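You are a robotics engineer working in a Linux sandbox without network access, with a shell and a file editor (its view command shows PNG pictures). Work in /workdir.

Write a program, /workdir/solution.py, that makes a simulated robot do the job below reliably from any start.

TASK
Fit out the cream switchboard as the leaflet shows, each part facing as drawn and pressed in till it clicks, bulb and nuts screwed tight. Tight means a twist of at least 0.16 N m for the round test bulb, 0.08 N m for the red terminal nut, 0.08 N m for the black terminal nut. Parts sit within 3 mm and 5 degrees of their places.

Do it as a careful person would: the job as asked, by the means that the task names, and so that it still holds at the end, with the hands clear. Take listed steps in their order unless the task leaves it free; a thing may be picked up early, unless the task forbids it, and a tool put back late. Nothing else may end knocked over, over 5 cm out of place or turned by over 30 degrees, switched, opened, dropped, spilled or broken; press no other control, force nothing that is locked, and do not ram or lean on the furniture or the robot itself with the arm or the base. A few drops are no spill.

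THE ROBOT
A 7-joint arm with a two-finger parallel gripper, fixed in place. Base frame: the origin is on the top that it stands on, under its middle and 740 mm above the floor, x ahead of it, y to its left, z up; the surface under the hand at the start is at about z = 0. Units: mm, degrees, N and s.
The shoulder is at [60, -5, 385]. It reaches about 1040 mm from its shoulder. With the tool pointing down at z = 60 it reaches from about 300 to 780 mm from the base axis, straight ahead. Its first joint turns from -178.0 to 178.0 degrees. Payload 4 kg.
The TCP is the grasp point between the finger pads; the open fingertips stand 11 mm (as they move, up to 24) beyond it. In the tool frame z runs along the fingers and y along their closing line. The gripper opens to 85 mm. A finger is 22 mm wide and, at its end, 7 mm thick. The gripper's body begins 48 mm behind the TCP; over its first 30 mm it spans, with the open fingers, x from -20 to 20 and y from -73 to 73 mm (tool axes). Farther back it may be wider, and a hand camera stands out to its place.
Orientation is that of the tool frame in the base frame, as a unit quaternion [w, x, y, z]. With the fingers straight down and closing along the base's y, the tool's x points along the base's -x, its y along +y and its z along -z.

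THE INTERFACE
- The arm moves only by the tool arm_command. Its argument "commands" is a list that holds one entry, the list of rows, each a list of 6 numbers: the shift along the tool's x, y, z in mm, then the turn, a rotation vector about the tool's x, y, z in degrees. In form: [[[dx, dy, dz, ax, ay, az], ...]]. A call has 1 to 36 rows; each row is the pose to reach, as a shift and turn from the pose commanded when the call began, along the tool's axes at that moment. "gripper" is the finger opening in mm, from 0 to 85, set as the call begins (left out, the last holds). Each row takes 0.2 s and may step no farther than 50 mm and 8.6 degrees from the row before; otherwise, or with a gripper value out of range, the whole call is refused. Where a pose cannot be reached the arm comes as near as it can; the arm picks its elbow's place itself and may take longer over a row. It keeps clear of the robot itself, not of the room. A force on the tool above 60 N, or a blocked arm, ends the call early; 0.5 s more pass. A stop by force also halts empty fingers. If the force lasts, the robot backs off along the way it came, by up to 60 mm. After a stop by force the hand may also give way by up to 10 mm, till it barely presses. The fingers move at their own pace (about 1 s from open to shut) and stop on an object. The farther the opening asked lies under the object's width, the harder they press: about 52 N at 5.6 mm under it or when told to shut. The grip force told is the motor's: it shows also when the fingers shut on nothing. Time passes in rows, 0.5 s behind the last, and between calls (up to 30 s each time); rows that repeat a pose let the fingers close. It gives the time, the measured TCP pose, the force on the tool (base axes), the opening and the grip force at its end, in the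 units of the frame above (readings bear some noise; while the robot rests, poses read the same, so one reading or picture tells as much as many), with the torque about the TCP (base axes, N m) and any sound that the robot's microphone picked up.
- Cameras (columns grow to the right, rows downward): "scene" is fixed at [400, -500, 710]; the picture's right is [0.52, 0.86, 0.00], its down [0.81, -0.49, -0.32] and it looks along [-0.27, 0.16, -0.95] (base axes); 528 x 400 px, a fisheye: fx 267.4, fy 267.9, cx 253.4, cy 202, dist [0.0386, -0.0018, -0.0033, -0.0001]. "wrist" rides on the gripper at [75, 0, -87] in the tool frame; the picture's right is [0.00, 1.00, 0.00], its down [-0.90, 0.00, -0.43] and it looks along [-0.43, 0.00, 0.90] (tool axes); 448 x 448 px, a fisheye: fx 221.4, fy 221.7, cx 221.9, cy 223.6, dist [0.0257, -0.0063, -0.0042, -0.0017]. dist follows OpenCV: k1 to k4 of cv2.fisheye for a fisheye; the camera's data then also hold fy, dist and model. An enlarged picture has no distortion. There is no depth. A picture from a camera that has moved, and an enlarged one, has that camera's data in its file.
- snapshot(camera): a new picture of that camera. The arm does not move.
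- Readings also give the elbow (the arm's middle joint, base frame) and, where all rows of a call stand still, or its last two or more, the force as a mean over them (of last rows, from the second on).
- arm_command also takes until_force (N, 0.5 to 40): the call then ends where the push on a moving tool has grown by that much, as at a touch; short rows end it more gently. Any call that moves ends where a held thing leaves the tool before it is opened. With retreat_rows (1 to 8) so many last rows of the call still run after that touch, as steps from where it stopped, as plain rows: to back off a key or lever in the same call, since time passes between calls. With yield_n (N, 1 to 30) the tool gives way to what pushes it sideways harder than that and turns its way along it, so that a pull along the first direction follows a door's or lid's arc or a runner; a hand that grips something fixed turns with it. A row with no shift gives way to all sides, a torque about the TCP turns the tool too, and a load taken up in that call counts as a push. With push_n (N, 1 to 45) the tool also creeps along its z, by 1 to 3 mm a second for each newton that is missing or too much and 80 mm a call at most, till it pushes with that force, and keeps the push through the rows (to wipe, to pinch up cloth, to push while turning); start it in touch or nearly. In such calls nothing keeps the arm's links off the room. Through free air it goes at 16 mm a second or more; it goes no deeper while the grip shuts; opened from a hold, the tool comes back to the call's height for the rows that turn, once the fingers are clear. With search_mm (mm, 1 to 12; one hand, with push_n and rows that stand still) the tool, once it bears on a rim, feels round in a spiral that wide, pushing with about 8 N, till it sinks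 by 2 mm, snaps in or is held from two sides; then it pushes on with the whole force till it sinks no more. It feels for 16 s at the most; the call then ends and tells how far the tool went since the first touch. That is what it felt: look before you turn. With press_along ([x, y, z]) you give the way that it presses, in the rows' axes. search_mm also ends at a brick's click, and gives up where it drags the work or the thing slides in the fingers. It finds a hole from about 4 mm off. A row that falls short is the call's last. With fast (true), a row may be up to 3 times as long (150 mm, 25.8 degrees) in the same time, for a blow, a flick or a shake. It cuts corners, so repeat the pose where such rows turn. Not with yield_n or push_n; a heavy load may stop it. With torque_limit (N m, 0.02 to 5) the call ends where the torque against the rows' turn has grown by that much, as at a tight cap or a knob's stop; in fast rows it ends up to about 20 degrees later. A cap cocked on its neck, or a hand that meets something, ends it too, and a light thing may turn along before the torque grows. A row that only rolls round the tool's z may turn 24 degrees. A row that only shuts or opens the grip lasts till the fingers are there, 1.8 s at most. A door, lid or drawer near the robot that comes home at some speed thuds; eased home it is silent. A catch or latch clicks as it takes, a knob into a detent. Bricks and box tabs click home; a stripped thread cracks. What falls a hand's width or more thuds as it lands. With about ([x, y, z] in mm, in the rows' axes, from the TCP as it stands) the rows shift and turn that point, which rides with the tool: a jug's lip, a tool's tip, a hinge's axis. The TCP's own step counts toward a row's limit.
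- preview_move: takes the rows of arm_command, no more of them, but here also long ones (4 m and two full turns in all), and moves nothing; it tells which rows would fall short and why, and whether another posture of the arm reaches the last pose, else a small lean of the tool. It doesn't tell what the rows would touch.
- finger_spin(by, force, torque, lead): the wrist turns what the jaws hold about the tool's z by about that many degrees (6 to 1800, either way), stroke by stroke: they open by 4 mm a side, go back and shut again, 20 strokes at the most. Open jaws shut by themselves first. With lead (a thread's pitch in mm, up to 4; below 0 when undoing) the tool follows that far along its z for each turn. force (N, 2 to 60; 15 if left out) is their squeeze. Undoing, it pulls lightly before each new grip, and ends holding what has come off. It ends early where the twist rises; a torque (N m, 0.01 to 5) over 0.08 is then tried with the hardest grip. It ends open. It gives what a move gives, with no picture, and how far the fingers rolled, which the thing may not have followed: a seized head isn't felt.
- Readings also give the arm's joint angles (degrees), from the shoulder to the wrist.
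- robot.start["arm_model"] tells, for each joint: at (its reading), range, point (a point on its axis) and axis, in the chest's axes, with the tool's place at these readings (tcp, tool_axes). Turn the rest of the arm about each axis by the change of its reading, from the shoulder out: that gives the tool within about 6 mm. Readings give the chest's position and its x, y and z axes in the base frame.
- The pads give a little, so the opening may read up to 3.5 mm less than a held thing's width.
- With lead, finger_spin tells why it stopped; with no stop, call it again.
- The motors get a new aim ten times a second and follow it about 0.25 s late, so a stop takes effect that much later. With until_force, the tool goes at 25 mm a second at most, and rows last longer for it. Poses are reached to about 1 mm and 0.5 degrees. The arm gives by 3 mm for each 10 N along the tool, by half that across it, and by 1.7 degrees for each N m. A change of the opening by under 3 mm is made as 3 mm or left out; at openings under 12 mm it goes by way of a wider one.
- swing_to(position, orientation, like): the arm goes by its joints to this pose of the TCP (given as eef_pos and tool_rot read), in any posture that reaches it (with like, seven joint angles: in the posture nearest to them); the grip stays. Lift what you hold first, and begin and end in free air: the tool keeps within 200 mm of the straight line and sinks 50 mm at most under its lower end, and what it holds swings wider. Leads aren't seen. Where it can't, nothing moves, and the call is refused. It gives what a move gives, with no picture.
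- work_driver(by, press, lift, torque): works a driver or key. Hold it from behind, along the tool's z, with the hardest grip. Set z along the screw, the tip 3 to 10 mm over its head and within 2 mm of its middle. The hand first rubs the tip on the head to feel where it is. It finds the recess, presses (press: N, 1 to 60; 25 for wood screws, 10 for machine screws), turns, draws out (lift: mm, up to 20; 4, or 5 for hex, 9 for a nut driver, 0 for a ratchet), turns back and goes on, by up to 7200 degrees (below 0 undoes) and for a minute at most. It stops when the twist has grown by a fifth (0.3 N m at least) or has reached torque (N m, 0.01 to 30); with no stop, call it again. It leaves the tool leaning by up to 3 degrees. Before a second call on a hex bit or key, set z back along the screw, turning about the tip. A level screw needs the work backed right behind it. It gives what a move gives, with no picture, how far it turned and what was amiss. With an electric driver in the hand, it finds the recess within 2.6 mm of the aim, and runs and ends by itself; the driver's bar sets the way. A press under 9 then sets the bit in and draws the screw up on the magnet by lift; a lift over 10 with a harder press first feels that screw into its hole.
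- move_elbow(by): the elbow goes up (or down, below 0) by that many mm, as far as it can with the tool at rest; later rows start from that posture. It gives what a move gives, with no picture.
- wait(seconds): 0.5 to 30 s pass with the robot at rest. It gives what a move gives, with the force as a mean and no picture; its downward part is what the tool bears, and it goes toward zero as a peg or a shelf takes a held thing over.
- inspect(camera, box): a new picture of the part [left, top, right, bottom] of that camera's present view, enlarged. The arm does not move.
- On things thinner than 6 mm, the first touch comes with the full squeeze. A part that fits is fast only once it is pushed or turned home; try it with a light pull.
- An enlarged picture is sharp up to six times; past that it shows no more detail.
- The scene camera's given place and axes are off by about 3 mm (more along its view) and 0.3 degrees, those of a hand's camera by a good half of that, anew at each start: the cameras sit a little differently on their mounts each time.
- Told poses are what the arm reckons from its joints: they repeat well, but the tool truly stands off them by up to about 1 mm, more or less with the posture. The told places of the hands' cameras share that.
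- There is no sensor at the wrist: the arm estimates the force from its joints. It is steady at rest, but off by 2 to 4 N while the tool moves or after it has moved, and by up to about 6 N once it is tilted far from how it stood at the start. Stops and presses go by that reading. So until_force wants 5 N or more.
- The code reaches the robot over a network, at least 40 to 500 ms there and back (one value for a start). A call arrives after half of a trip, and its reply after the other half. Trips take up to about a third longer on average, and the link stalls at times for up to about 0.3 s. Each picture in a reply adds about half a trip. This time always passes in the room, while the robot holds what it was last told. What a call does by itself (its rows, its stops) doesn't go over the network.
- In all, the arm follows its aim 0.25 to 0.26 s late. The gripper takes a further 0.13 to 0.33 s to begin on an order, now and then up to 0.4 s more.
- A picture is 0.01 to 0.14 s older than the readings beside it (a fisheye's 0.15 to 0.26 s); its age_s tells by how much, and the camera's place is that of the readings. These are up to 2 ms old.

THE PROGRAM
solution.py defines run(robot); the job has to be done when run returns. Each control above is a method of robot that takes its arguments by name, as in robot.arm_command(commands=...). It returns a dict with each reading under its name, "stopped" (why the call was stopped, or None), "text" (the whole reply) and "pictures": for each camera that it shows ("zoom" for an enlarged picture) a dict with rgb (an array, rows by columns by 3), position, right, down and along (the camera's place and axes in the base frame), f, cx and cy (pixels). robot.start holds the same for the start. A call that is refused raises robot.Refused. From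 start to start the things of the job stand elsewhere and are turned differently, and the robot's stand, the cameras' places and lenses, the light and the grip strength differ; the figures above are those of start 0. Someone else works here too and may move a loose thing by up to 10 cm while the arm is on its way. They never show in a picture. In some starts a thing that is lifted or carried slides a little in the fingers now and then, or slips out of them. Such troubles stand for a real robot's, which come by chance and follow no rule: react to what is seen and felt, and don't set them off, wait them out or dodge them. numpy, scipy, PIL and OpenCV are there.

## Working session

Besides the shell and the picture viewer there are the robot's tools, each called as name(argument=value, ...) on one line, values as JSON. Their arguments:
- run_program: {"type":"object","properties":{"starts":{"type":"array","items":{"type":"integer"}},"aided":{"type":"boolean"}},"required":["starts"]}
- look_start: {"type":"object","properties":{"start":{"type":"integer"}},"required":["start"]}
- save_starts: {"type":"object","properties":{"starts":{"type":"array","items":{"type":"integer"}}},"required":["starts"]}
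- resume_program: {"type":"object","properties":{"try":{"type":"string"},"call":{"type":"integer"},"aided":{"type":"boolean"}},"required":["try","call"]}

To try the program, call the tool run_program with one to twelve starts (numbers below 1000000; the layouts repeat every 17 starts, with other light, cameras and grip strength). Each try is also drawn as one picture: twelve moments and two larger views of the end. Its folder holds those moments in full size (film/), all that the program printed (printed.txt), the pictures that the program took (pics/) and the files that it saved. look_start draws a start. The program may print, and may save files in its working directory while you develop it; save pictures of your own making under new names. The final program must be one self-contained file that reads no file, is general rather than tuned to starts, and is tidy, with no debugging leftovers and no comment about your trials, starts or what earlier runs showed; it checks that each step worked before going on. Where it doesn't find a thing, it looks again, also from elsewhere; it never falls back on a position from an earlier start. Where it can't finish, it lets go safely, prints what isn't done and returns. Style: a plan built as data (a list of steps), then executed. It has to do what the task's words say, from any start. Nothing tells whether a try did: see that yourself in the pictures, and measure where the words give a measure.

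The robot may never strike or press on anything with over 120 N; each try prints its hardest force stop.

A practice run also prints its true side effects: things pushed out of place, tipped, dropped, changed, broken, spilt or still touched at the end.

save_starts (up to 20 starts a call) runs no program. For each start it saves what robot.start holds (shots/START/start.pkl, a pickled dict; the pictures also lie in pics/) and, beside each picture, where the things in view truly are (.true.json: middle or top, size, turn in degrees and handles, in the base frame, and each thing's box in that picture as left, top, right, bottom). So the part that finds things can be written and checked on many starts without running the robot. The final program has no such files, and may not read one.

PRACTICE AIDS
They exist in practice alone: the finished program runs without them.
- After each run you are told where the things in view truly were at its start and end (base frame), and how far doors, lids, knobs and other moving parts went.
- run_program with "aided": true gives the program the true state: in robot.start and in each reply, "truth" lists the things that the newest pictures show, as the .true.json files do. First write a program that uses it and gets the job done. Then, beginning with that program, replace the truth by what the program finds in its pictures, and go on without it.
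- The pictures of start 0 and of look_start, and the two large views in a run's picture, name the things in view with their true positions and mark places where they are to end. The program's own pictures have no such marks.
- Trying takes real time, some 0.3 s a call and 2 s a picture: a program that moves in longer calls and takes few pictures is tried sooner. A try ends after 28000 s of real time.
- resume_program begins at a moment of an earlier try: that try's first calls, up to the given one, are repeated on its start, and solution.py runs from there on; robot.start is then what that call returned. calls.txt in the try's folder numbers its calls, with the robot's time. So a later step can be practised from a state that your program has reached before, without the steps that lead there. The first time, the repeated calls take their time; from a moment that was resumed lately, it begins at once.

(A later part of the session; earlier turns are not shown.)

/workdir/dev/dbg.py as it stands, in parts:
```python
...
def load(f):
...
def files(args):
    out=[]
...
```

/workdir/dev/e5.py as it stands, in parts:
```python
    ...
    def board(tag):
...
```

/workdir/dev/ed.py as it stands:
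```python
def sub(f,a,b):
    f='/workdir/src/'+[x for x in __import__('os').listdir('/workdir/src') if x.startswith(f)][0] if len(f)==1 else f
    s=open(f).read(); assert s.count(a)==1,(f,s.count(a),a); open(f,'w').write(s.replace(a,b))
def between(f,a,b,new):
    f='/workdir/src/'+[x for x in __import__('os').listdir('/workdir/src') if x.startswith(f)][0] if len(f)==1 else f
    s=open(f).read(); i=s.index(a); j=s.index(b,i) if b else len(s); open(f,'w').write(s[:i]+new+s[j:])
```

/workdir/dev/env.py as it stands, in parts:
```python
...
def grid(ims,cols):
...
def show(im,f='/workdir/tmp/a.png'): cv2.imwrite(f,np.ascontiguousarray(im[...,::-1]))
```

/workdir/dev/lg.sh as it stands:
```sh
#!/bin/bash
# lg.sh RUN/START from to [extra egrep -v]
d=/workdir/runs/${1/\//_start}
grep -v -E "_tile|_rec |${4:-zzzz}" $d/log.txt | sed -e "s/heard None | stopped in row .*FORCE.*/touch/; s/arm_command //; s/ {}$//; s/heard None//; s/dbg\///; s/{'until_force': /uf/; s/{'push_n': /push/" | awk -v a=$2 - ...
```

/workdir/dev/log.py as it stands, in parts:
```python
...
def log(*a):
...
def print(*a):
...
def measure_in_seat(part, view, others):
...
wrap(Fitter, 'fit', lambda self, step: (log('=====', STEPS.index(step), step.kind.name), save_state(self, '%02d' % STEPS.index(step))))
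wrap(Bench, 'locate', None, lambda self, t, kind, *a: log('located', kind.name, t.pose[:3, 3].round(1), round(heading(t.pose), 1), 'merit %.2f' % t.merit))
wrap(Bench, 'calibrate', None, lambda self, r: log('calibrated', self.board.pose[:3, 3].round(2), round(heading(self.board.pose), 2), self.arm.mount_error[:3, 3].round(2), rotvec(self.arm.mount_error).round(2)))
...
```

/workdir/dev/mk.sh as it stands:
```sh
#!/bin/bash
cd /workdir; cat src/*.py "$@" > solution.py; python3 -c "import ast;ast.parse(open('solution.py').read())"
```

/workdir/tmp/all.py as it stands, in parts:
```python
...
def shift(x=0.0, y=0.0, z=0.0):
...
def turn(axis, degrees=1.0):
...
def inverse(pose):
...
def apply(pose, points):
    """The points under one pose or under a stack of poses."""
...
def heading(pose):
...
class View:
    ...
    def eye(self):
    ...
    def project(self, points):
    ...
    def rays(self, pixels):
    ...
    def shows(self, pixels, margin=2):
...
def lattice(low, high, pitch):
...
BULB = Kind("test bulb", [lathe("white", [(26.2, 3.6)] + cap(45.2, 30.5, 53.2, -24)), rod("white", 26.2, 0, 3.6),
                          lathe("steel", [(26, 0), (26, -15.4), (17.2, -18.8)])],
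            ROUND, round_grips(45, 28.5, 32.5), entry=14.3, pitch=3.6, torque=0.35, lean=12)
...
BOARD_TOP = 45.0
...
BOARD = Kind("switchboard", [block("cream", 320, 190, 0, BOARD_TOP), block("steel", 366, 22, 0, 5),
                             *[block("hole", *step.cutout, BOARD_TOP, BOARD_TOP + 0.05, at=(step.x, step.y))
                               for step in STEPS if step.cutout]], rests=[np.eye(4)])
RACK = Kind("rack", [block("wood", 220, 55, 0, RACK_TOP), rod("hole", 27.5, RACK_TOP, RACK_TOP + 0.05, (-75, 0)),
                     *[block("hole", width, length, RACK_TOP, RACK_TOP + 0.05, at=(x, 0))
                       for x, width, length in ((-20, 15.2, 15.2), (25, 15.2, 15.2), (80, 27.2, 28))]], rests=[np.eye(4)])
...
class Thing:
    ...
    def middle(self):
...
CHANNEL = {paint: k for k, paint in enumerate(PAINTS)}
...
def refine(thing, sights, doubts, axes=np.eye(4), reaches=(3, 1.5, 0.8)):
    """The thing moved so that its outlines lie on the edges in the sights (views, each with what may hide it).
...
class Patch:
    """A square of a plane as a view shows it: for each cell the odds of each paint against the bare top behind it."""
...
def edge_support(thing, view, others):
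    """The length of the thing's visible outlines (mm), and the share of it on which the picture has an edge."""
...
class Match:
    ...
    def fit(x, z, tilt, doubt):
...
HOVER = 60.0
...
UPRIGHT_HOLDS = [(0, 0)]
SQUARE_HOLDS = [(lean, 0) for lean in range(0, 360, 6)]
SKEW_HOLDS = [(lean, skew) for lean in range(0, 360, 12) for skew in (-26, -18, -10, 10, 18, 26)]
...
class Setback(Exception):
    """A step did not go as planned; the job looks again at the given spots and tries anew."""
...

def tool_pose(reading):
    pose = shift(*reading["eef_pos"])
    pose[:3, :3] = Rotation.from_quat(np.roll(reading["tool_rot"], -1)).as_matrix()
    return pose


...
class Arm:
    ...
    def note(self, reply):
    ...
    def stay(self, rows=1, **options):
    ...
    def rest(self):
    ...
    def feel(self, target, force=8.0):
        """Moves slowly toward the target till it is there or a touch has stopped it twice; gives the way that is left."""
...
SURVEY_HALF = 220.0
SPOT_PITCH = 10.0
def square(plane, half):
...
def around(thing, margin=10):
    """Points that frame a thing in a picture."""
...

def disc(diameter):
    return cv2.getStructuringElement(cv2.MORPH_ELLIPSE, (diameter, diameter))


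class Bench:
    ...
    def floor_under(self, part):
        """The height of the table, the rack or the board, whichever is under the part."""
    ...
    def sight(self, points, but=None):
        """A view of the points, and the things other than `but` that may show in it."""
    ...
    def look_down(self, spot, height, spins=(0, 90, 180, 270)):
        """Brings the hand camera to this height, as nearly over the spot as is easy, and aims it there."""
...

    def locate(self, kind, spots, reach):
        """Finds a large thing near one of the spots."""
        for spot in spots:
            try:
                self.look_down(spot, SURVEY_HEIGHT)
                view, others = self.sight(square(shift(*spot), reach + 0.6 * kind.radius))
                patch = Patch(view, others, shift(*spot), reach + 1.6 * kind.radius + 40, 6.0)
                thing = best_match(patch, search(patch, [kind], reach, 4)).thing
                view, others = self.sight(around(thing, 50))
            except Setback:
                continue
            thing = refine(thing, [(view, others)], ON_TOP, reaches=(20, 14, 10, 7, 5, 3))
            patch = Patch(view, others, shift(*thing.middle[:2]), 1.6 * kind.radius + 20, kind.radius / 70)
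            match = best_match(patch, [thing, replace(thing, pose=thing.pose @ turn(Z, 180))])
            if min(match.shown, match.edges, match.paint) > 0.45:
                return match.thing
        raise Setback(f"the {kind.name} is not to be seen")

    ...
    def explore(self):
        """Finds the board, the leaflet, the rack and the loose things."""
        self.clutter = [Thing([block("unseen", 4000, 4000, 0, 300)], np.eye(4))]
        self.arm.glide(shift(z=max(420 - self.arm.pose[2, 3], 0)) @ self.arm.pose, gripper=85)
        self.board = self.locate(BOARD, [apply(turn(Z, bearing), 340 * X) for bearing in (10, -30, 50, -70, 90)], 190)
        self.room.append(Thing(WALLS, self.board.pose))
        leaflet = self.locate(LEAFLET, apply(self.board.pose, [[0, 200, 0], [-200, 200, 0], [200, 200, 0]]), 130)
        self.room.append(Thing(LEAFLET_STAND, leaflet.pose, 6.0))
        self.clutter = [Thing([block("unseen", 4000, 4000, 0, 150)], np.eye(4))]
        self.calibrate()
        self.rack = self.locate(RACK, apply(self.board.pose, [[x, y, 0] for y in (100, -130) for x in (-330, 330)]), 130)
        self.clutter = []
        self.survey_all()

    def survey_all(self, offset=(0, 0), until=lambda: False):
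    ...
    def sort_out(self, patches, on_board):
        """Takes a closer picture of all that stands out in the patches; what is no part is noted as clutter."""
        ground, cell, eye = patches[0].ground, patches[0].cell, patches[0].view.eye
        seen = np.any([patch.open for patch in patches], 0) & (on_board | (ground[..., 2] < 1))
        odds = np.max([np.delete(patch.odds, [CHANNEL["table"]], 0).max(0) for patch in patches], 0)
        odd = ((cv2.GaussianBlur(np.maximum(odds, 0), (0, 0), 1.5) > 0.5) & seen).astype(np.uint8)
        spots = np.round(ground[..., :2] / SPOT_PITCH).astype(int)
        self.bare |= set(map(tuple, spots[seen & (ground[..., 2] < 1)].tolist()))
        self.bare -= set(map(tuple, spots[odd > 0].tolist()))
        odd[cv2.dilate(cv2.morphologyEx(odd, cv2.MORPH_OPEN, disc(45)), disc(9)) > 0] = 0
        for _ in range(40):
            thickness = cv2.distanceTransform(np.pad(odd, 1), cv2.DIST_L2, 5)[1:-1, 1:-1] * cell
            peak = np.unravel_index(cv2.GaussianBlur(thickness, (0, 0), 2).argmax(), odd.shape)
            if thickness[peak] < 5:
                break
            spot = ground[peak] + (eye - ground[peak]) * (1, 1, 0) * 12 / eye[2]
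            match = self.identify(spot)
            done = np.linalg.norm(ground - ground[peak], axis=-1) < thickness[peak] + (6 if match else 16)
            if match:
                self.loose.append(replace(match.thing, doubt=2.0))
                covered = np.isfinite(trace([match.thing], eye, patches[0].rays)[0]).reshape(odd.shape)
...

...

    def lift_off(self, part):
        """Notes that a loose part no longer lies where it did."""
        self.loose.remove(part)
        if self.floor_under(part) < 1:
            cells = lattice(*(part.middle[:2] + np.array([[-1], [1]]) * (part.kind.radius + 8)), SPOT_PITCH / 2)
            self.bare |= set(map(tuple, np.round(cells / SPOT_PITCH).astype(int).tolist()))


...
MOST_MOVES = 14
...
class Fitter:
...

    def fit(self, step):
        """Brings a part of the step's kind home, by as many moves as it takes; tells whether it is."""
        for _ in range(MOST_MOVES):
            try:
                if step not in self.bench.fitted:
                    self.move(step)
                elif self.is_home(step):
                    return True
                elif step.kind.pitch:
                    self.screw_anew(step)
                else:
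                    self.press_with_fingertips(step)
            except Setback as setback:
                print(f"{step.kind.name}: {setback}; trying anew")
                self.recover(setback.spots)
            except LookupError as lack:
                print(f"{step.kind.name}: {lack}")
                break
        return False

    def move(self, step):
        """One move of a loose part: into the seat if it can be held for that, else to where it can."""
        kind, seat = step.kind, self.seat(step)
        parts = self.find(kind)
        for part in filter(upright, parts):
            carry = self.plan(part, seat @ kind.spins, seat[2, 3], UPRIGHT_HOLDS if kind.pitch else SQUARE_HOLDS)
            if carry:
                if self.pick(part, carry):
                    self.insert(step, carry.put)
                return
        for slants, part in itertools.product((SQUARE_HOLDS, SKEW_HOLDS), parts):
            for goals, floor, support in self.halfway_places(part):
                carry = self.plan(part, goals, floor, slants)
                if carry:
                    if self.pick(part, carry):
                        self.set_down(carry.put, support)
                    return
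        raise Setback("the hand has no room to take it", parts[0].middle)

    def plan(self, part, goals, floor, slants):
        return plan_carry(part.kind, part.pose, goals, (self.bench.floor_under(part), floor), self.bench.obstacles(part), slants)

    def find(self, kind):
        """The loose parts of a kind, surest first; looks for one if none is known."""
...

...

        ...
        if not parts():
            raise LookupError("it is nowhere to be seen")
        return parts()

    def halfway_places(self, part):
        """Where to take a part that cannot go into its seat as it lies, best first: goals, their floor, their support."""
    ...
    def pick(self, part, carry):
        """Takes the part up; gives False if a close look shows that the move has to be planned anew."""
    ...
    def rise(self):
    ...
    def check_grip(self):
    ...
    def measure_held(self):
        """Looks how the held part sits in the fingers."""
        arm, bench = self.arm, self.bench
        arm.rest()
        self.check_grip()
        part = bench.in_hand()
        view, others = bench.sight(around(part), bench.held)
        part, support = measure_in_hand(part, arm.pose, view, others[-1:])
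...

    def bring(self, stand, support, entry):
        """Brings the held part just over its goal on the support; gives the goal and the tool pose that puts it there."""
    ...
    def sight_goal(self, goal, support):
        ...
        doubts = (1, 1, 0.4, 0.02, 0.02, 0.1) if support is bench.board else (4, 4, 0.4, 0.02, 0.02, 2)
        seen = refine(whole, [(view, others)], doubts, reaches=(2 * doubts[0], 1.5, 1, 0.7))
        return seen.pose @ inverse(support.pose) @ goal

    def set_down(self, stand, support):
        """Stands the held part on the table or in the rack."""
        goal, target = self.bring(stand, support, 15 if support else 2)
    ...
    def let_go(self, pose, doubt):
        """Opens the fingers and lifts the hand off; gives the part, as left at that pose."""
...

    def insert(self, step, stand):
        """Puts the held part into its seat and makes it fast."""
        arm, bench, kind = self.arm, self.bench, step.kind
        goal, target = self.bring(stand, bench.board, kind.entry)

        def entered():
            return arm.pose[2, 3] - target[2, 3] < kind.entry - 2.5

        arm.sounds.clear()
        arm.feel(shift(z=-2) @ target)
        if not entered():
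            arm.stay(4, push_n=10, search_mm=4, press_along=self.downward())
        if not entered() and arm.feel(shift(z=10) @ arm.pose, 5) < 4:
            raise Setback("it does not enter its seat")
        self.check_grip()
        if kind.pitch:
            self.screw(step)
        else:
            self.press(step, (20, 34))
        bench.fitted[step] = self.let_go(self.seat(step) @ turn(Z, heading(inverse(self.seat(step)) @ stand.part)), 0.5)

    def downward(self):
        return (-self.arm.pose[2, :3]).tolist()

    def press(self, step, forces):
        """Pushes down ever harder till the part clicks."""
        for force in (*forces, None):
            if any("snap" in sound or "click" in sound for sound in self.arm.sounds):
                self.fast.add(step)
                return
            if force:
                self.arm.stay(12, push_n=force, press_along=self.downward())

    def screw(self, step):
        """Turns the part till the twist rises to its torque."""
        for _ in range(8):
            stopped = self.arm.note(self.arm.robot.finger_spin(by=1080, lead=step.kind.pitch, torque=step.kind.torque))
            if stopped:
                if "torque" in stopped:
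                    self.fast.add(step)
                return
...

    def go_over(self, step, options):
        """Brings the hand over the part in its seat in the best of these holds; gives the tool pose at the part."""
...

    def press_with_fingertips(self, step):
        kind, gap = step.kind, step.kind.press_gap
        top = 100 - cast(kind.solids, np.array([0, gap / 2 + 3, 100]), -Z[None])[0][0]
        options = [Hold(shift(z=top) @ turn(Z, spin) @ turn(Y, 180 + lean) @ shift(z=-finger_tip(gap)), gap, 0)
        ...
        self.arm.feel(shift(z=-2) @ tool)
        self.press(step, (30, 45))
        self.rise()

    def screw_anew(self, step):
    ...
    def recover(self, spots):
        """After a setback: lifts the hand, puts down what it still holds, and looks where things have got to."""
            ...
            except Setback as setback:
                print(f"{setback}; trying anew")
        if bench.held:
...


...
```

```bash
cd /workdir; cat dev/e7.py | head -80; dev/lg.sh 022/1 0 330 | head -70
```

```text
def tip(g): return 11+np.sqrt(57.5**2-(g/2-5.7)**2)-44
def say(tag,r):
    print(tag,r['eef_pos'],'F',r['wrist_force'],'T',r['torque'],'gap',r['finger_gap'],r['finger_force'],'t',r['t'],'|',r['stopped'],'|',{k:v for k,v in r.items() if k not in KEYS})
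KEYS=('stopped','text','t','eef_pos','tool_rot','wrist_force','torque','finger_gap','finger_force','joint angles','elbow','pictures','truth','chest position','chest axes')
def still(a,n,**k):
    a.last=a.r.arm_command(commands=[[[0.]*6]*n],**k); return a.last
def run(robot):
    a=A(robot); a.init()
    import builtins
    R=Rz(-90)@DOWN
    a.swing([400,-20,200],Rz(-150)@DOWN); a.swing([450,-80,120],Rz(-150)@DOWN)
    for g in (85,50,23,0):
        say('grip',still(a,1,gripper=g))
        a.go([470,-70,45],Rz(-150)@DOWN); still(a,3)
        r=a.go([470,-70,0],Rz(-150)@DOWN,step=1.5,until_force=6); say('touch %d tip %.1f'%(g,tip(g)),r)
        r=a.last=robot.wait(seconds=1); say('  rest',r)
        a.go([470,-70,60],Rz(-150)@DOWN)
    R=Rz(-150)@DOWN
    a.go([418,-5,100],R,gripper=70); still(a,2); a.go([418,-5,37.2],R,step=20); still(a,2)
    r=still(a,1,gripper=40); say('grasp',r); print(r['text'])
    r=still(a,3); say('held',r)
    a.go([418,-5,130],R); R=Rz(-90)@DOWN
    a.swing([310,155.4,140],R); a.go([310,155.4,95],R); say('above',still(a,3))
    a.save('above_f',robot.snapshot(camera='wrist')['pictures']['wrist']); a.zat('above',[310,155.4,60],50)
    r=a.go([310,155.4,60],R,step=1.5,until_force=8); say('in',r); print(r['text'])
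    r=a.last=robot.wait(seconds=1); say('  rest',r)
    a.zat('in',[310,155.4,50],50)
    for n in (10,20,30,45):
        r=still(a,10,push_n=n); say('push %d'%n,r); print(r['text'])
    a.zat('pushed',[310,155.4,50],50)
    say('open',still(a,1,gripper=62))
    a.go([310,155.4,150],R); still(a,2)
    a.zat('end',[310,155.4,50],50)
 5 #2 travel to [336. 128. 466.] [ 27. 1. -2. 95. 4. 88. -107.]
 6 #5 located switchboard [368. -12.4 -0. ] -134.9 merit 1.50
 10 #6 travel to [535. -92. 466.] [ -7. 25. 3. 64. 4. 93. -100.]
 14 #10 travel to [610. 56. 466.] [ 8. 31. -2. 54. 7. 91. -100.]
 15 #13 located leaflet [ 557.3 -153.9 -0. ] -128.9 merit 0.95
 22 #15 travel to [294. -9. 465.] [ -0. -16. 2. 109. 0. 81. -0.]
 26 #18 travel to [338. -12. 258.] [ -1. 12. 2. 125. -0. 47. 1.]
 34 #21 travel to [360. -80. 246.] [-23. 14. -3. 125. -7. 41. 113.]
 40 #25 travel to [429. -14. 467.] [-50. 25. -74. 82. 22. 94. 156.]
 44 #28 travel to [429. -14. 248.] [-41. 35. -57. 110. 33. 58. 146.]
 60 #32 travel to [365. 55. 246.] [ 18. 14. 3. 125. 7. 41. -112.]
 62 #34 calibrated [366.84 -14.75 0. ] -134.93 [ 0.06 -0.09 -2.82] [0.04 0.1 0.04]
 67 #36 travel to [583. 197. 467.] [ 24. 29. 0. 58. 7. 86. -101.]
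 68 #39 located rack [670.8 126.3 -0. ] -134.9 merit 1.63
 68 #39 survey [ -1. -157. 0.]
 75 #42 travel to [ 95. -231. 461.] [ -72. -3. 2. 100. 6. 93. -112.]
 76 #50 survey [ 254. -411. 0.]
 86 #52 travel to [ 304. -356. 465.] [ -52. 14. 0. 79. 6. 84. -104.]
 87 #69 survey [ 523. -142. -0.]
 110 #71 travel to [540. -76. 466.] [ -6. 24. -0. 64. 5. 92. -101.]
 111 #80 survey [268. 112. 0.]
 122 #82 travel to [273. 131. 475.] [ 28. -8. -1. 101. -2. 88. -106.]
 123 #88 survey [791. 127. -0.]
 131 #91 travel to [662. 173. 469.] [ 20. 35. 2. 48. 6. 84. -99.]
 132 #107 survey [536. 381. -0.]
 151 #109 travel to [448. 397. 467.] [ 49. 30. -0. 57. 6. 88. -100.]
 152 #118 explored [('black socket', 0, 1.48), ('black terminal', 2, 1.4), ('bulb holder', 0, 1.46), ('fan regulator', 0, 1.71), ('fuse base', 0, 1.83), ('fuse carrier', 
 152 #118 !! census: missing ['black nut'] extra []
 152 #118 ===== 0 fan regulator
 152 #118 plan fan regulator 1 w50 hold 2.3 pick 0.2 (12) put 1.1 (12) at [ 309. -129. 45.] 0.2s
 170 #122 travel to [ 186. -245. 100.] [-61. 40. -1. 128. 8. 24. 5.]
 172 #125 060_confirm_fan_regulator fan regulator r0 [ 183.3 -242.6 18.9] p0.50 e0.86 s1.00 x0.01 ok d [-0.7 0. 0.4] [0.2 0.3 0.1]
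 184 #130 travel to [ 311. -127. 131.] [-16. 33. -0. 133. 28. 23. 34.]
 187 #134 061_hand_fan_regulator e0.93 d(tool) [-0.3 -0.1 -0.8] [-0. 0.1 -0. ] gap 49.9
 187 #135 goal shift [-0.81 0.1 0.4 ] [-0. 0. -0.05]
 192 #139 062_hand_fan_regulator e0.92 d(tool) [-0.3 0.2 0.3] [ 0.1 0. -0.1] gap 49.9
 193 #140 target [ 311.4 -125.9 71.1] at [ 311.1 -125.4 88.4] rot [ 0.2 -0.1 -0.3]
 193 #141 uf8.0} [312.0, -126.0, 73.2] F [0.3, -1.0, 0.9] gap 49.9 touch
 195 #142 uf8.0} [311.9, -126.1, 73.2] F [0.2, -1.1, 1.9] gap 49.9 touch
 196 #143 push20} [312.2, -126.4, 73.0] F [-1.2, -0.7, 18.3] gap 49.9 | 
 199 #144 push34} [311.5, -126.2, 71.6] F [-2.3, 0.4, 34.2] gap 49.9 heard snap | 
 207 #148 063_seat_fan_regulator e0.92 h 1.0
 207 #148 ===== 1 black socket
 207 #148 plan black socket 1 w50 hold 1.8 pick 0.6 (12) put 0.8 (12) at [354. -84. 45.] 0.3s
 214 #151 travel to [ 90. -309. 100.] [-96. 39. 1. 131. -43. 18. -34.]
 216 #154 064_confirm_black_socket black socket r0 [ 92.7 -308.4 15.9] p0.60 e0.96 s1.00 x0.00 ok d [-1.2 0.3 0.6] [ 0. 0. -0.1]
 232 #161 travel to [357. -81. 130.] [ -6. 35. -0. 126. 20. 28. 33.]
 234 #164 065_hand_black_socket e0.94 d(tool) [-0.8 -0.2 0.3] [-0.1 0. 0. ] gap 49.9
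 234 #165 goal shift [-0.27 -0.14 0.18] [-0. 0. -0.01]
 241 #171 066_hand_black_socket e0.93 d(tool) [ 0.1 0.3 -0.1] [-0. 0. 0.1] gap 49.9
 242 #172 target [356.5 -80.6 71. ] at [356.9 -81. 88.2] rot [-0.3 -0.1 0. ]
 242 #173 uf8.0} [356.7, -81.0, 73.0] F [0.3, 0.0, 0.1] gap 49.9 touch
 244 #174 uf8.0} [356.8, -81.0, 73.0] F [0.4, 0.4, 0.8] gap 49.9 touch
 245 #175 push20} [356.8, -81.0, 72.0] F [-2.3, 1.1, 19.8] gap 49.9 heard snap | 
 253 #179 067_seat_black_socket e0.98 h 1.0
 253 #179 ===== 2 white socket
 253 #179 plan white socket 1 w50 hold 1.9 pick 0.5 (18) put 0.8 (18) at [399. -39. 45.] 0.3s
 260 #182 travel to [ -25. -234. 100.] [-91. 40. -1. 138. 58. 19. 4.]
 262 #185 068_confirm_white_socket white socket r0 [ -30.6 -230.5 16. ] p0.81 e0.88 s1.00 x0.01 ok d [-0.8 0.1 0.7] [ 0.1 0.1 -0.1]
 278 #192 travel to [403. -35. 132.] [ 5. 40. 0. 113. 17. 42. 26.]
 281 #195 069_hand_white_socket e0.91 d(tool) [-0.6 0.1 0.1] [-0. 0.2 -0.1] gap 49.9
 281 #196 goal shift [-0.43 -0.3 0.12] [-0. 0. -0.03]
 286 #200 070_hand_white_socket e0.92 d(tool) [ 0.4 0.4 -0.3] [ 0.1 -0. -0. ] gap 49.9
 287 #201 target [403.1 -34.3 72. ] at [403.5 -34.3 88.8] rot [-0.5 0. -0. ]
 287 #202 uf8.0} [403.8, -34.2, 73.7] F [0.1, 0.6, 2.3] gap 49.9 touch
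 289 #203 uf8.0} [403.9, -34.2, 73.7] F [1.1, 1.2, 1.3] gap 49.9 touch
 290 #204 push20} [403.8, -34.2, 72.5] F [-2.1, -0.4, 20.2] gap 49.9 heard snap | 
 298 #208 071_seat_white_socket e0.97 h 1.3
 298 #208 ===== 3 bulb holder
 298 #208 plan bulb holder 4 w50 hold 2.2 pick 0.1 (0) put 1.0 (0) at [446. 8. 45.] 0.5s
```

```bash
cd /workdir; python3 - <<'EOF'
import json,glob
for s in (1,):
    seen={}
    for f in glob.glob(f'/workdir/shots/{s}/pics/*.true.json'):
        for t in json.load(open(f))['things']: seen[tuple(t['centre'])]=t
    for t in seen.values(): print(t['name'],t['centre'],t.get('yaw'),t.get('tilt'))
EOF
dev/lg.sh 022/1 1000 5000 "travel|hand_|goal shift|target|uf8|confirm" | grep -n -i -E "nut|=====" | head -30; grep -E "_tile|_rec |survey" runs/022_start1/log.txt | head -64 | cut -c1-120
```

```text
black terminal [541.0, -38.0, 10.0] 17.0 90
bulb holder [668.0, 242.0, 22.0] 58.0 0
white socket [-30.0, -231.0, 15.0] 152.0 0
black socket [93.0, -309.0, 15.0] 8.0 0
fan regulator [185.0, -243.0, 19.0] 133.0 0
main switch [318.0, 241.0, 16.0] -27.0 0
fuse base [595.0, 202.0, 14.0] 144.0 0
pilot lamp [474.0, 307.0, 12.0] 166.0 90
piano switch [275.0, -230.0, 12.0] 61.0 90
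piano switch [202.0, -350.0, 12.0] -91.0 90
piano switch [286.0, -476.0, 12.0] -142.0 90
piano switch [315.0, -385.0, 12.0] -58.0 90
fuse carrier [638.0, 351.0, 10.0] -37.0 90
regulator knob [302.0, -307.0, 9.0] 63.0 0
red terminal nut [393.0, -181.0, 10.0] -63.0 0
black terminal nut [525.0, -110.0, 10.0] -19.0 0
4: 1011 #657 ===== 8 piano switch
14: 1118 #720 ===== 9 piano switch
49: 1529 #953 ===== 10 pilot lamp
58: 1658 #1010 ===== 11 fuse base
65: 1708 #1041 ===== 12 main switch
72: 1755 #1069 ===== 13 regulator knob
79: 1805 #1098 ===== 14 fuse carrier
87: 1912 #1160 ===== 15 night lamp
152: 2783 #1561 ===== 16 black nut
153: 2783 #1561 plan black nut 12 w18 hold 1.7 pick 0.3 (0) put 0.5 (0) at [474. 70. 55.] 0.7s
157: 2830 #1587 !! black nut: it does not enter its seat; trying anew
161: 2845 #1595 plan black nut 12 w18 hold 1.7 pick 0.3 (0) put 0.5 (0) at [474. 70. 55.] 0.7s
162: 2860 #1600 !! black nut: it is not where it was seen; trying anew
167: 2898 #1644 plan black nut 12 w18 hold 1.7 pick 0.4 (0) put 0.5 (0) at [474. 70. 55.] 0.8s
168: 2918 #1649 !! black nut: it is not where it was seen; trying anew
173: 2952 #1692 plan black nut 12 w18 hold 1.7 pick 0.4 (0) put 0.5 (0) at [474. 70. 55.] 0.7s
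174: 2972 #1697 !! black nut: it is not where it was seen; trying anew
179: 3008 #1740 plan black nut 12 w18 hold 1.7 pick 0.4 (0) put 0.5 (0) at [474. 70. 55.] 0.7s
180: 3026 #1745 !! black nut: it is not where it was seen; trying anew
191: 3132 #1857 plan black nut 12 w18 hold 1.7 pick 0.4 (0) put 0.5 (0) at [474. 70. 55.] 0.8s
192: 3158 #1863 !! black nut: it is not where it was seen; trying anew
203: 3263 #1974 plan black nut 12 w18 hold 1.7 pick 0.4 (0) put 0.5 (0) at [474. 70. 55.] 0.8s
204: 3285 #1980 !! black nut: it is not where it was seen; trying anew
215: 3375 #2084 plan black nut 12 w18 hold 1.7 pick 0.4 (0) put 0.5 (0) at [474. 70. 55.] 0.7s
216: 3397 #2090 !! black nut: it is not where it was seen; trying anew
227: 3501 #2202 plan black nut 12 w18 hold 1.7 pick 0.4 (0) put 0.5 (0) at [474. 70. 55.] 0.8s
228: 3527 #2208 !! black nut: it is not where it was seen; trying anew
239: 3617 #2311 plan black nut 12 w18 hold 1.7 pick 0.4 (0) put 0.5 (0) at [474. 70. 55.] 0.9s
240: 3642 #2317 !! black nut: it is not where it was seen; trying anew
251: 3734 #2422 plan black nut 12 w18 hold 1.7 pick 0.4 (0) put 0.5 (0) at [474. 70. 55.] 0.9s
    68 #39 survey [  -1. -157.    0.]
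    76 #47 dbg/001_tile 
    76 #47 dbg/002_tile 
    76 #47 dbg/003_tile 
    76 #47 dbg/004_tile 
    76 #48 dbg/005_rec white socket r0 [ -29.8 -230.6   15.3] p0.88 e0.90 s1.00 x0.06 ok
    76 #49 dbg/006_rec black socket r0 [  93.9 -308.7   15.3] p0.75 e0.73 s1.00 x0.00 ok
    76 #50 dbg/007_rec fan regulator r0 [ 185.1 -242.2   18.5] p0.83 e0.98 s1.00 x0.00 ok
    76 #50 survey [ 254. -411.    0.]
    87 #57 dbg/008_tile 
    87 #57 dbg/009_tile 
    87 #57 dbg/010_tile 
    87 #57 dbg/011_tile 
    87 #58 dbg/012_rec fan regulator r0 [ 184.  -242.6   18.5] p0.76 e0.95 s1.00 x0.00 ok
    87 #59 dbg/013_rec main switch r1 [ 254.8 -614.7   15.7] p0.66 e0.49 s1.00 x0.57 BAD
    87 #60 dbg/014_rec fuse base r1 [ 430.2 -356.4   14.3] p0.89 e0.57 s1.00 x0.35 BAD
    87 #61 dbg/015_rec fuse base r1 [ 529.4 -436.6   14.3] p0.88 e0.51 s1.00 x0.34 BAD
    87 #62 dbg/016_rec piano switch r2 [ 274.2 -229.8   11.5] p0.88 e0.86 s1.00 x0.00 ok
    87 #63 dbg/017_rec piano switch r2 [ 285.9 -475.9   11.5] p0.90 e0.89 s1.00 x0.00 ok
    87 #64 dbg/018_rec piano switch r2 [ 314.6 -384.9   11.5] p0.89 e0.84 s1.00 x0.02 ok
    87 #65 dbg/019_rec piano switch r2 [ 201.9 -350.1   11.5] p0.89 e0.87 s1.00 x0.00 ok
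    87 #66 dbg/020_rec regulator knob r0 [ 301.4 -306.6    8.9] p0.89 e0.76 s1.00 x0.00 ok
    87 #67 dbg/021_rec fuse base r1 [ 430.1 -356.6   14.3] p0.89 e0.58 s1.00 x0.36 BAD
    87 #68 dbg/022_rec fuse base r1 [ 448.3 -371.    14.3] p0.89 e0.48 s1.00 x0.57 BAD
    87 #69 dbg/023_rec main switch r1 [ 255.5 -613.1   15.7] p0.67 e0.45 s1.00 x0.59 BAD
    87 #69 survey [ 523. -142.   -0.]
   111 #76 dbg/024_tile 
   111 #76 dbg/025_tile 
   111 #76 dbg/026_tile 
   111 #76 dbg/027_tile 
   111 #77 dbg/028_rec red nut r0 [ 392.6 -181.5    9.9] p0.90 e0.86 s1.00 x0.03 ok
   111 #78 dbg/029_rec black terminal r2 [540.3 -38.3  10. ] p0.70 e0.70 s1.00 x0.00 ok
   111 #79 dbg/030_rec black socket r0 [ 367.9 -131.8   15.3] p0.54 e0.44 s0.15 x0.12 BAD
   111 #80 dbg/031_rec black socket r0 [401.6 -98.   15.3] p0.73 e0.40 s0.15 x0.06 BAD
   111 #80 survey [268. 112.   0.]
   123 #87 dbg/032_tile 
   123 #87 dbg/033_tile 
   123 #87 dbg/034_tile 
   123 #87 dbg/035_tile 
   123 #88 dbg/036_rec main switch r0 [317.  240.1  15.7] p0.64 e0.83 s1.00 x0.02 ok
   123 #88 survey [791. 127.  -0.]
   132 #96 dbg/037_tile 
   132 #96 dbg/038_tile 
   132 #96 dbg/039_tile 
   132 #96 dbg/040_tile 
   132 #97 dbg/041_rec bulb holder r0 [666.3 240.6  21.8] p0.71 e0.75 s1.00 x0.00 ok
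   132 #98 dbg/042_rec test bulb r2 [768.9  73.4  19.9] p0.79 e0.85 s1.00 x0.01 ok
   132 #99 dbg/043_rec regulator knob r5 [1026.7  102.    12.5] p0.32 e0.29 s1.00 x0.71 BAD
   132 #100 dbg/044_rec regulator knob r5 [931.4 119.6  12.5] p0.85 e0.36 s1.00 x0.72 BAD
   132 #101 dbg/045_rec fuse base r0 [594.2 201.4  14.3] p0.88 e0.97 s1.00 x0.03 ok
   132 #102 dbg/046_rec regulator knob r5 [949.7  71.1  12.5] p0.83 e0.38 s1.00 x0.56 BAD
   132 #103 dbg/047_rec regulator knob r3 [979.5 156.6  12.5] p0.73 e0.57 s1.00 x0.63 BAD
   132 #104 dbg/048_rec regulator knob r4 [976.3  62.1  12.5] p0.76 e0.51 s1.00 x0.53 BAD
   132 #105 dbg/049_rec red terminal r2 [816.3 122.2  10. ] p0.83 e0.77 s1.00 x0.00 ok
   132 #106 dbg/050_rec regulator knob r3 [972.1 155.4  12.5] p0.76 e0.57 s1.00 x0.64 BAD
   132 #107 dbg/051_rec black nut r0 [811.1 232.1   9.9] p-0.21 e0.16 s1.00 x0.06 BAD
   132 #107 survey [536. 381.  -0.]
   152 #114 dbg/052_tile 
   152 #114 dbg/053_tile 
   152 #114 dbg/054_tile 
   152 #114 dbg/055_tile 
   152 #115 dbg/056_rec night lamp r2 [540.5 254.   20. ] p0.85 e0.80 s1.00 x0.02 ok
   152 #116 dbg/057_rec fuse base r0 [595.  201.8  14.3] p0.89 e0.94 s1.00 x0.01 ok
   152 #117 dbg/058_rec fuse carrier r2 [637.  350.1  10. ] p0.82 e0.83 s1.00 x0.00 ok
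```

```bash
cd /workdir/dev; cat > oddmap.py <<'EOF'
from dbg import *
run=sys.argv[1]; ims=[]
for first in map(int,sys.argv[2:]):
    ds=[load(files(['%s:%d'%(run,first+k)])[0]) for k in range(4)]
    b=[t for t in ds[0]['others'] if t.kind is BOARD][0]; eye=ds[0]['view'].eye
    c=np.mean([eye+d['view'].rays(np.array([223.5,223.5]))*(BOARD_TOP-eye[2])/d['view'].rays(np.array([223.5,223.5]))[2] for d in ds],0)
    plane=shift(*c)@turn(Z,heading(b.pose)); half=SURVEY_HALF*(1-BOARD_TOP/eye[2])
    ps=[Patch(d['view'],d['others'],plane,half,2.0) for d in ds]
    odds=np.max([np.delete(p.odds,[CHANNEL['table']],0).max(0) for p in ps],0); g=cv2.GaussianBlur(np.maximum(odds,0),(0,0),1.5)
    rgb=np.zeros_like(ps[0].rgb)
    for p in ps: m=p.view.shows(p.view.project(p.points)); rgb[m]=p.rgb[m]
    o=np.dstack([g>0.5,g>0.35,g>0.25]).astype(np.uint8)*255
    ims+=[cv2.resize(i.astype(np.uint8),None,fx=2,fy=2,interpolation=cv2.INTER_NEAREST) for i in (rgb,np.dstack([g*255]*3),o)]
show(grid(ims,3))
EOF
python3 oddmap.py 022/1 24 37
```

```text
(no output)
```

View /workdir/tmp/a.png

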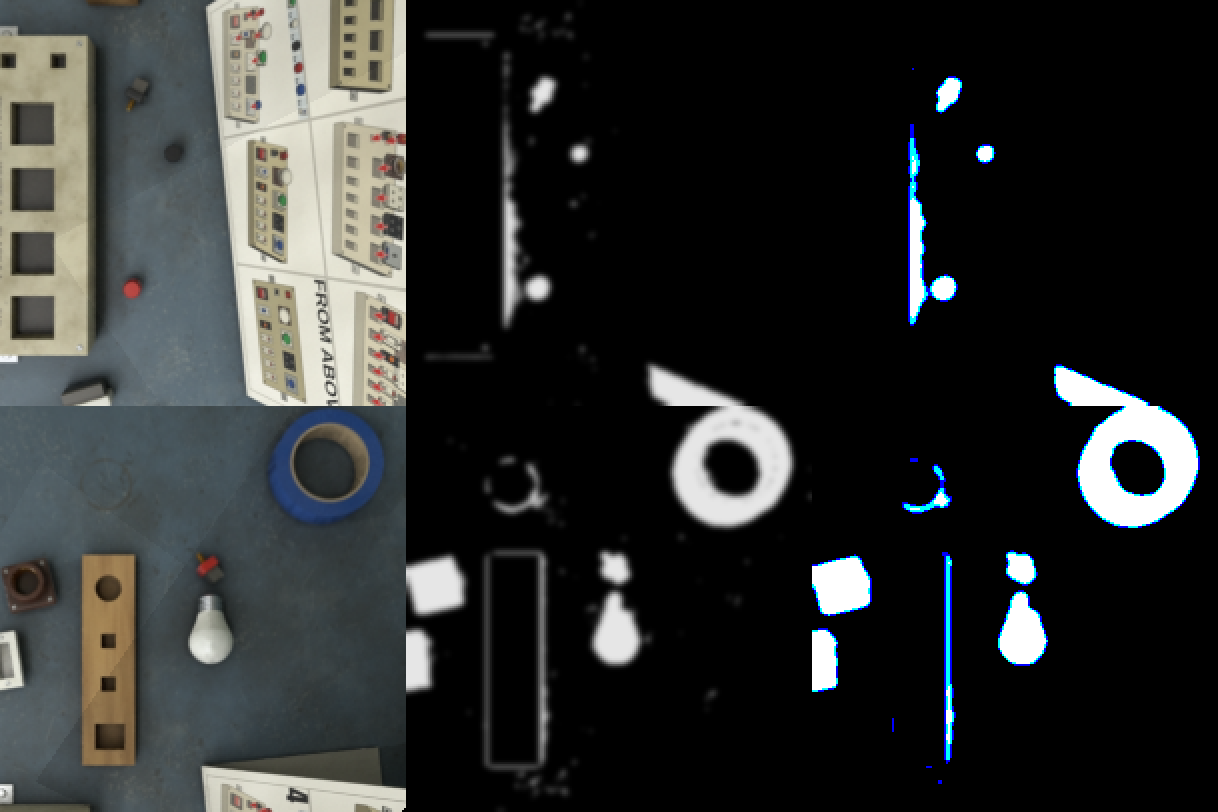

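```bash
cd /workdir/dev; cat > /tmp/e1.py <<'EOF'
import sys; sys.path.insert(0,'/workdir/dev')
from ed import *
sub('f',"cv2.GaussianBlur(np.maximum(odds, 0), (0, 0), 1.5) > 0.5)","cv2.GaussianBlur(np.maximum(odds, 0), (0, 0), 1.5) > 0.45)")
sub('f',"peak = np.unravel_index(cv2.GaussianBlur(thickness, (0, 0), 2).argmax(), odd.shape)",
 "peak = np.unravel_index(np.argmax((thickness >= 5) * (thickness + cv2.GaussianBlur(thickness, (0, 0), 2))), odd.shape)")
sub('f',"""        self.rack = self.locate(RACK, apply(self.board.pose, [[x, y, 0] for y in (100, -130) for x in (-330, 330)]), 130)
        self.clutter = []
        self.survey_all()
""","""        self.find_rack()
        self.clutter = []
        self.survey_all()

    def find_rack(self):
        spots = [self.rack.middle * (1, 1, 0)] if self.rack else []
        spots += list(apply(self.board.pose, [[x, y, 0] for y in (100, -130) for x in (-330, 330)]))
        self.rack = self.locate(RACK, spots, 130, self.rack)
""")
sub('f','''    def locate(self, kind, spots, reach):
        """Finds a large thing near one of the spots."""''','''    def locate(self, kind, spots, reach, known=None):
        """Finds a large thing near one of the spots, wherever it was known to be."""''')
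sub('f',"view, others = self.sight(square(shift(*spot), reach + 0.6 * kind.radius))","view, others = self.sight(square(shift(*spot), reach + 0.6 * kind.radius), known)")
sub('f',"view, others = self.sight(around(thing, 50))","view, others = self.sight(around(thing, 50), known)")
sub('f','''    def lift_off(self, part):
        """Notes that a loose part no longer lies where it did."""
        self.loose.remove(part)
        if self.floor_under(part) < 1:
            cells = lattice(*(part.middle[:2] + np.array([[-1], [1]]) * (part.kind.radius + 8)), SPOT_PITCH / 2)
            self.bare |= set(map(tuple, np.round(cells / SPOT_PITCH).astype(int).tolist()))
''','''    def lift_off(self, part):
        """Notes that a loose part no longer lies where it did."""
        self.loose.remove(part)
        if self.floor_under(part) < 1:
            self.bare |= table_cells(part.middle, part.kind.radius + 8)
''')
sub('f','''def disc(diameter):''','''def table_cells(spot, half):
    cells = lattice(spot[:2] - half, spot[:2] + half, SPOT_PITCH / 2)
    return set(map(tuple, np.round(cells / SPOT_PITCH).astype(int).tolist()))


def disc(diameter):''')

between('g','    def fit(self, step):','    def plan(self, part','''    def fit(self, step):
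        """Brings a part of the step's kind home, by as many moves as it takes; tells whether it is."""
        impasses = 0
        for _ in range(MOST_MOVES):
            try:
                if step not in self.bench.fitted:
                    self.move(step)
                elif self.is_home(step):
                    return True
                elif step.kind.pitch:
                    self.screw_anew(step)
                else:
                    self.press_with_fingertips(step)
            except Setback as setback:
                print(f"{step.kind.name}: {setback}")
                impasses += isinstance(setback, Impasse)
                self.recover(setback.spots)
                if impasses > 1:
                    break
        return False

    def move(self, step):
        """One move of a loose part: into the seat if it can be held for that, else to where it can, else of a neighbour."""
        kind, seat = step.kind, self.seat(step)
        parts = self.find(kind)
        for part in filter(upright, parts):
            carry = self.plan(part, seat @ kind.spins, seat[2, 3], UPRIGHT_HOLDS if kind.pitch else SQUARE_HOLDS)
            if carry:
                if self.pick(part, carry):
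                    self.insert(step, carry.put)
                return
        if kind is BULB:
            self.bench.find_rack()
        neighbours = [other for other in self.bench.loose if 0 < np.linalg.norm(other.middle - parts[0].middle) < 100]
        for part, slants in [*itertools.product(parts, [SQUARE_HOLDS]), *itertools.product(parts, [SKEW_HOLDS]),
                             *itertools.product(neighbours, [SQUARE_HOLDS])]:
            for goals, floor, support in self.halfway_places(part):
                carry = self.plan(part, goals, floor, slants)
                if carry:
                    if self.pick(part, carry):
                        self.set_down(carry.put, support)
                    return
        raise Impasse("the hand has no room to take it", parts[0].middle)

''')
sub('g','raise LookupError("it is nowhere to be seen")','raise Impasse("it is nowhere to be seen")')
sub('e','''def tool_pose(reading):''','''class Impasse(Setback):
    """A setback that trying anew is not likely to mend."""


def tool_pose(reading):''')
sub('g','''        seen = refine(whole, [(view, others)], doubts, reaches=(2 * doubts[0], 1.5, 1, 0.7))
''','''        seen = refine(whole, [(view, others)], doubts, reaches=(2 * doubts[0], 1.5, 1, 0.7))
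        if support is bench.rack and edge_support(seen, view, others)[1] < 0.35:
            bench.rack = replace(support, pose=support.pose @ shift(z=-100))
            raise Setback("the rack is not where it was")
''' if 0 else '''        seen = refine(whole, [(view, others)], doubts, reaches=(2 * doubts[0], 1.5, 1, 0.7))
''')
between('g','    def insert(self, step, stand):','    def go_over(','''    def insert(self, step, stand):
        """Puts the held part into its seat and makes it fast."""
        arm, bench, kind = self.arm, self.bench, step.kind
        goal, target = self.bring(stand, bench.board, kind.entry)

        def entered():
            return arm.pose[2, 3] - target[2, 3] < kind.entry - 2.5

        arm.sounds.clear()
        arm.feel(shift(z=-2) @ target)
        if not entered():
            arm.stay(4, push_n=10, search_mm=4, press_along=self.downward())
        if not entered() and arm.feel(shift(z=10) @ arm.pose, 5) < 4:
            raise Setback("it does not enter its seat")
        self.check_grip()
        if kind.pitch:
            self.screw(step, target)
        else:
            self.press(step, (20, 34))
        bench.fitted[step] = self.let_go(self.seat(step) @ turn(Z, heading(inverse(self.seat(step)) @ stand.part)), 0.5)

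    def downward(self):
        return (-self.arm.pose[2, :3]).tolist()

    def clicked(self):
        return any("snap" in sound or "click" in sound for sound in self.arm.sounds)

    def press(self, step, forces):
        """Pushes down ever harder till the part clicks."""
        for force in forces:
            if not self.clicked():
                self.arm.stay(12, push_n=force, press_along=self.downward())
        if self.clicked():
            self.fast.add(step)

    def screw(self, step, home):
        """Turns the part till the twist rises to its torque, or the hand has followed it below its home."""
        arm, kind, stopped = self.arm, step.kind, None
        for _ in range(8):
            if not stopped and arm.pose[2, 3] > home[2, 3] - 3:
                stopped = arm.note(arm.robot.finger_spin(by=720, lead=kind.pitch, torque=kind.torque))
        if stopped and "rose to the torque" in stopped:
            self.fast.add(step)

    def is_home(self, step):
        """Whether the part has clicked or is tight, and a look shows it down in its seat."""
        arm, bench, part = self.arm, self.bench, self.bench.fitted[step]
        if np.linalg.norm(arm.pose[:3, 3] - part.middle) > 2 * HOVER:
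            bench.look_down(part.middle, 300)
        arm.rest()
        height, support = measure_in_seat(part, *bench.sight(around(part), part))
        if support < 0.4:
            del bench.fitted[step]
            self.fast.discard(step)
            raise Setback("it is not in its seat", part.middle)
        if height > 3:
            self.fast.discard(step)
        part.doubt = max(height, 0.5)
        return step in self.fast

''')
sub('g','''        self.press(step, (30, 45))
        self.rise()
''','''        self.press(step, (30, 45, 45))
        self.fast.add(step)
        self.rise()
''')
sub('g','''    def press_with_fingertips(self, step):
''','''    def press_with_fingertips(self, step):
        """Presses a part that has not clicked with the hardest push that a push fit may need."""
''')
sub('g','''        self.screw(step)
        self.rise()
''','''        self.screw(step, tool)
        self.rise()
''')
sub('g','''        arm, bench = self.arm, self.bench
        for attempt in range(3):
''','''        arm, bench = self.arm, self.bench
        for spot in spots:
            bench.bare -= table_cells(spot, 40)
        for _ in range(3):
''')
sub('g','''                print(f"{setback}; trying anew")''','''                print(f"Putting a part down: {setback}")''')
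sub('/workdir/dev/log.py',"lambda self, t, kind, *a: log('located'","lambda self, t, kind, *a: log('located'")
EOF
python3 /tmp/e1.py; cd ..; dev/mk.sh dev/log.py
```

```text
(no output)
```

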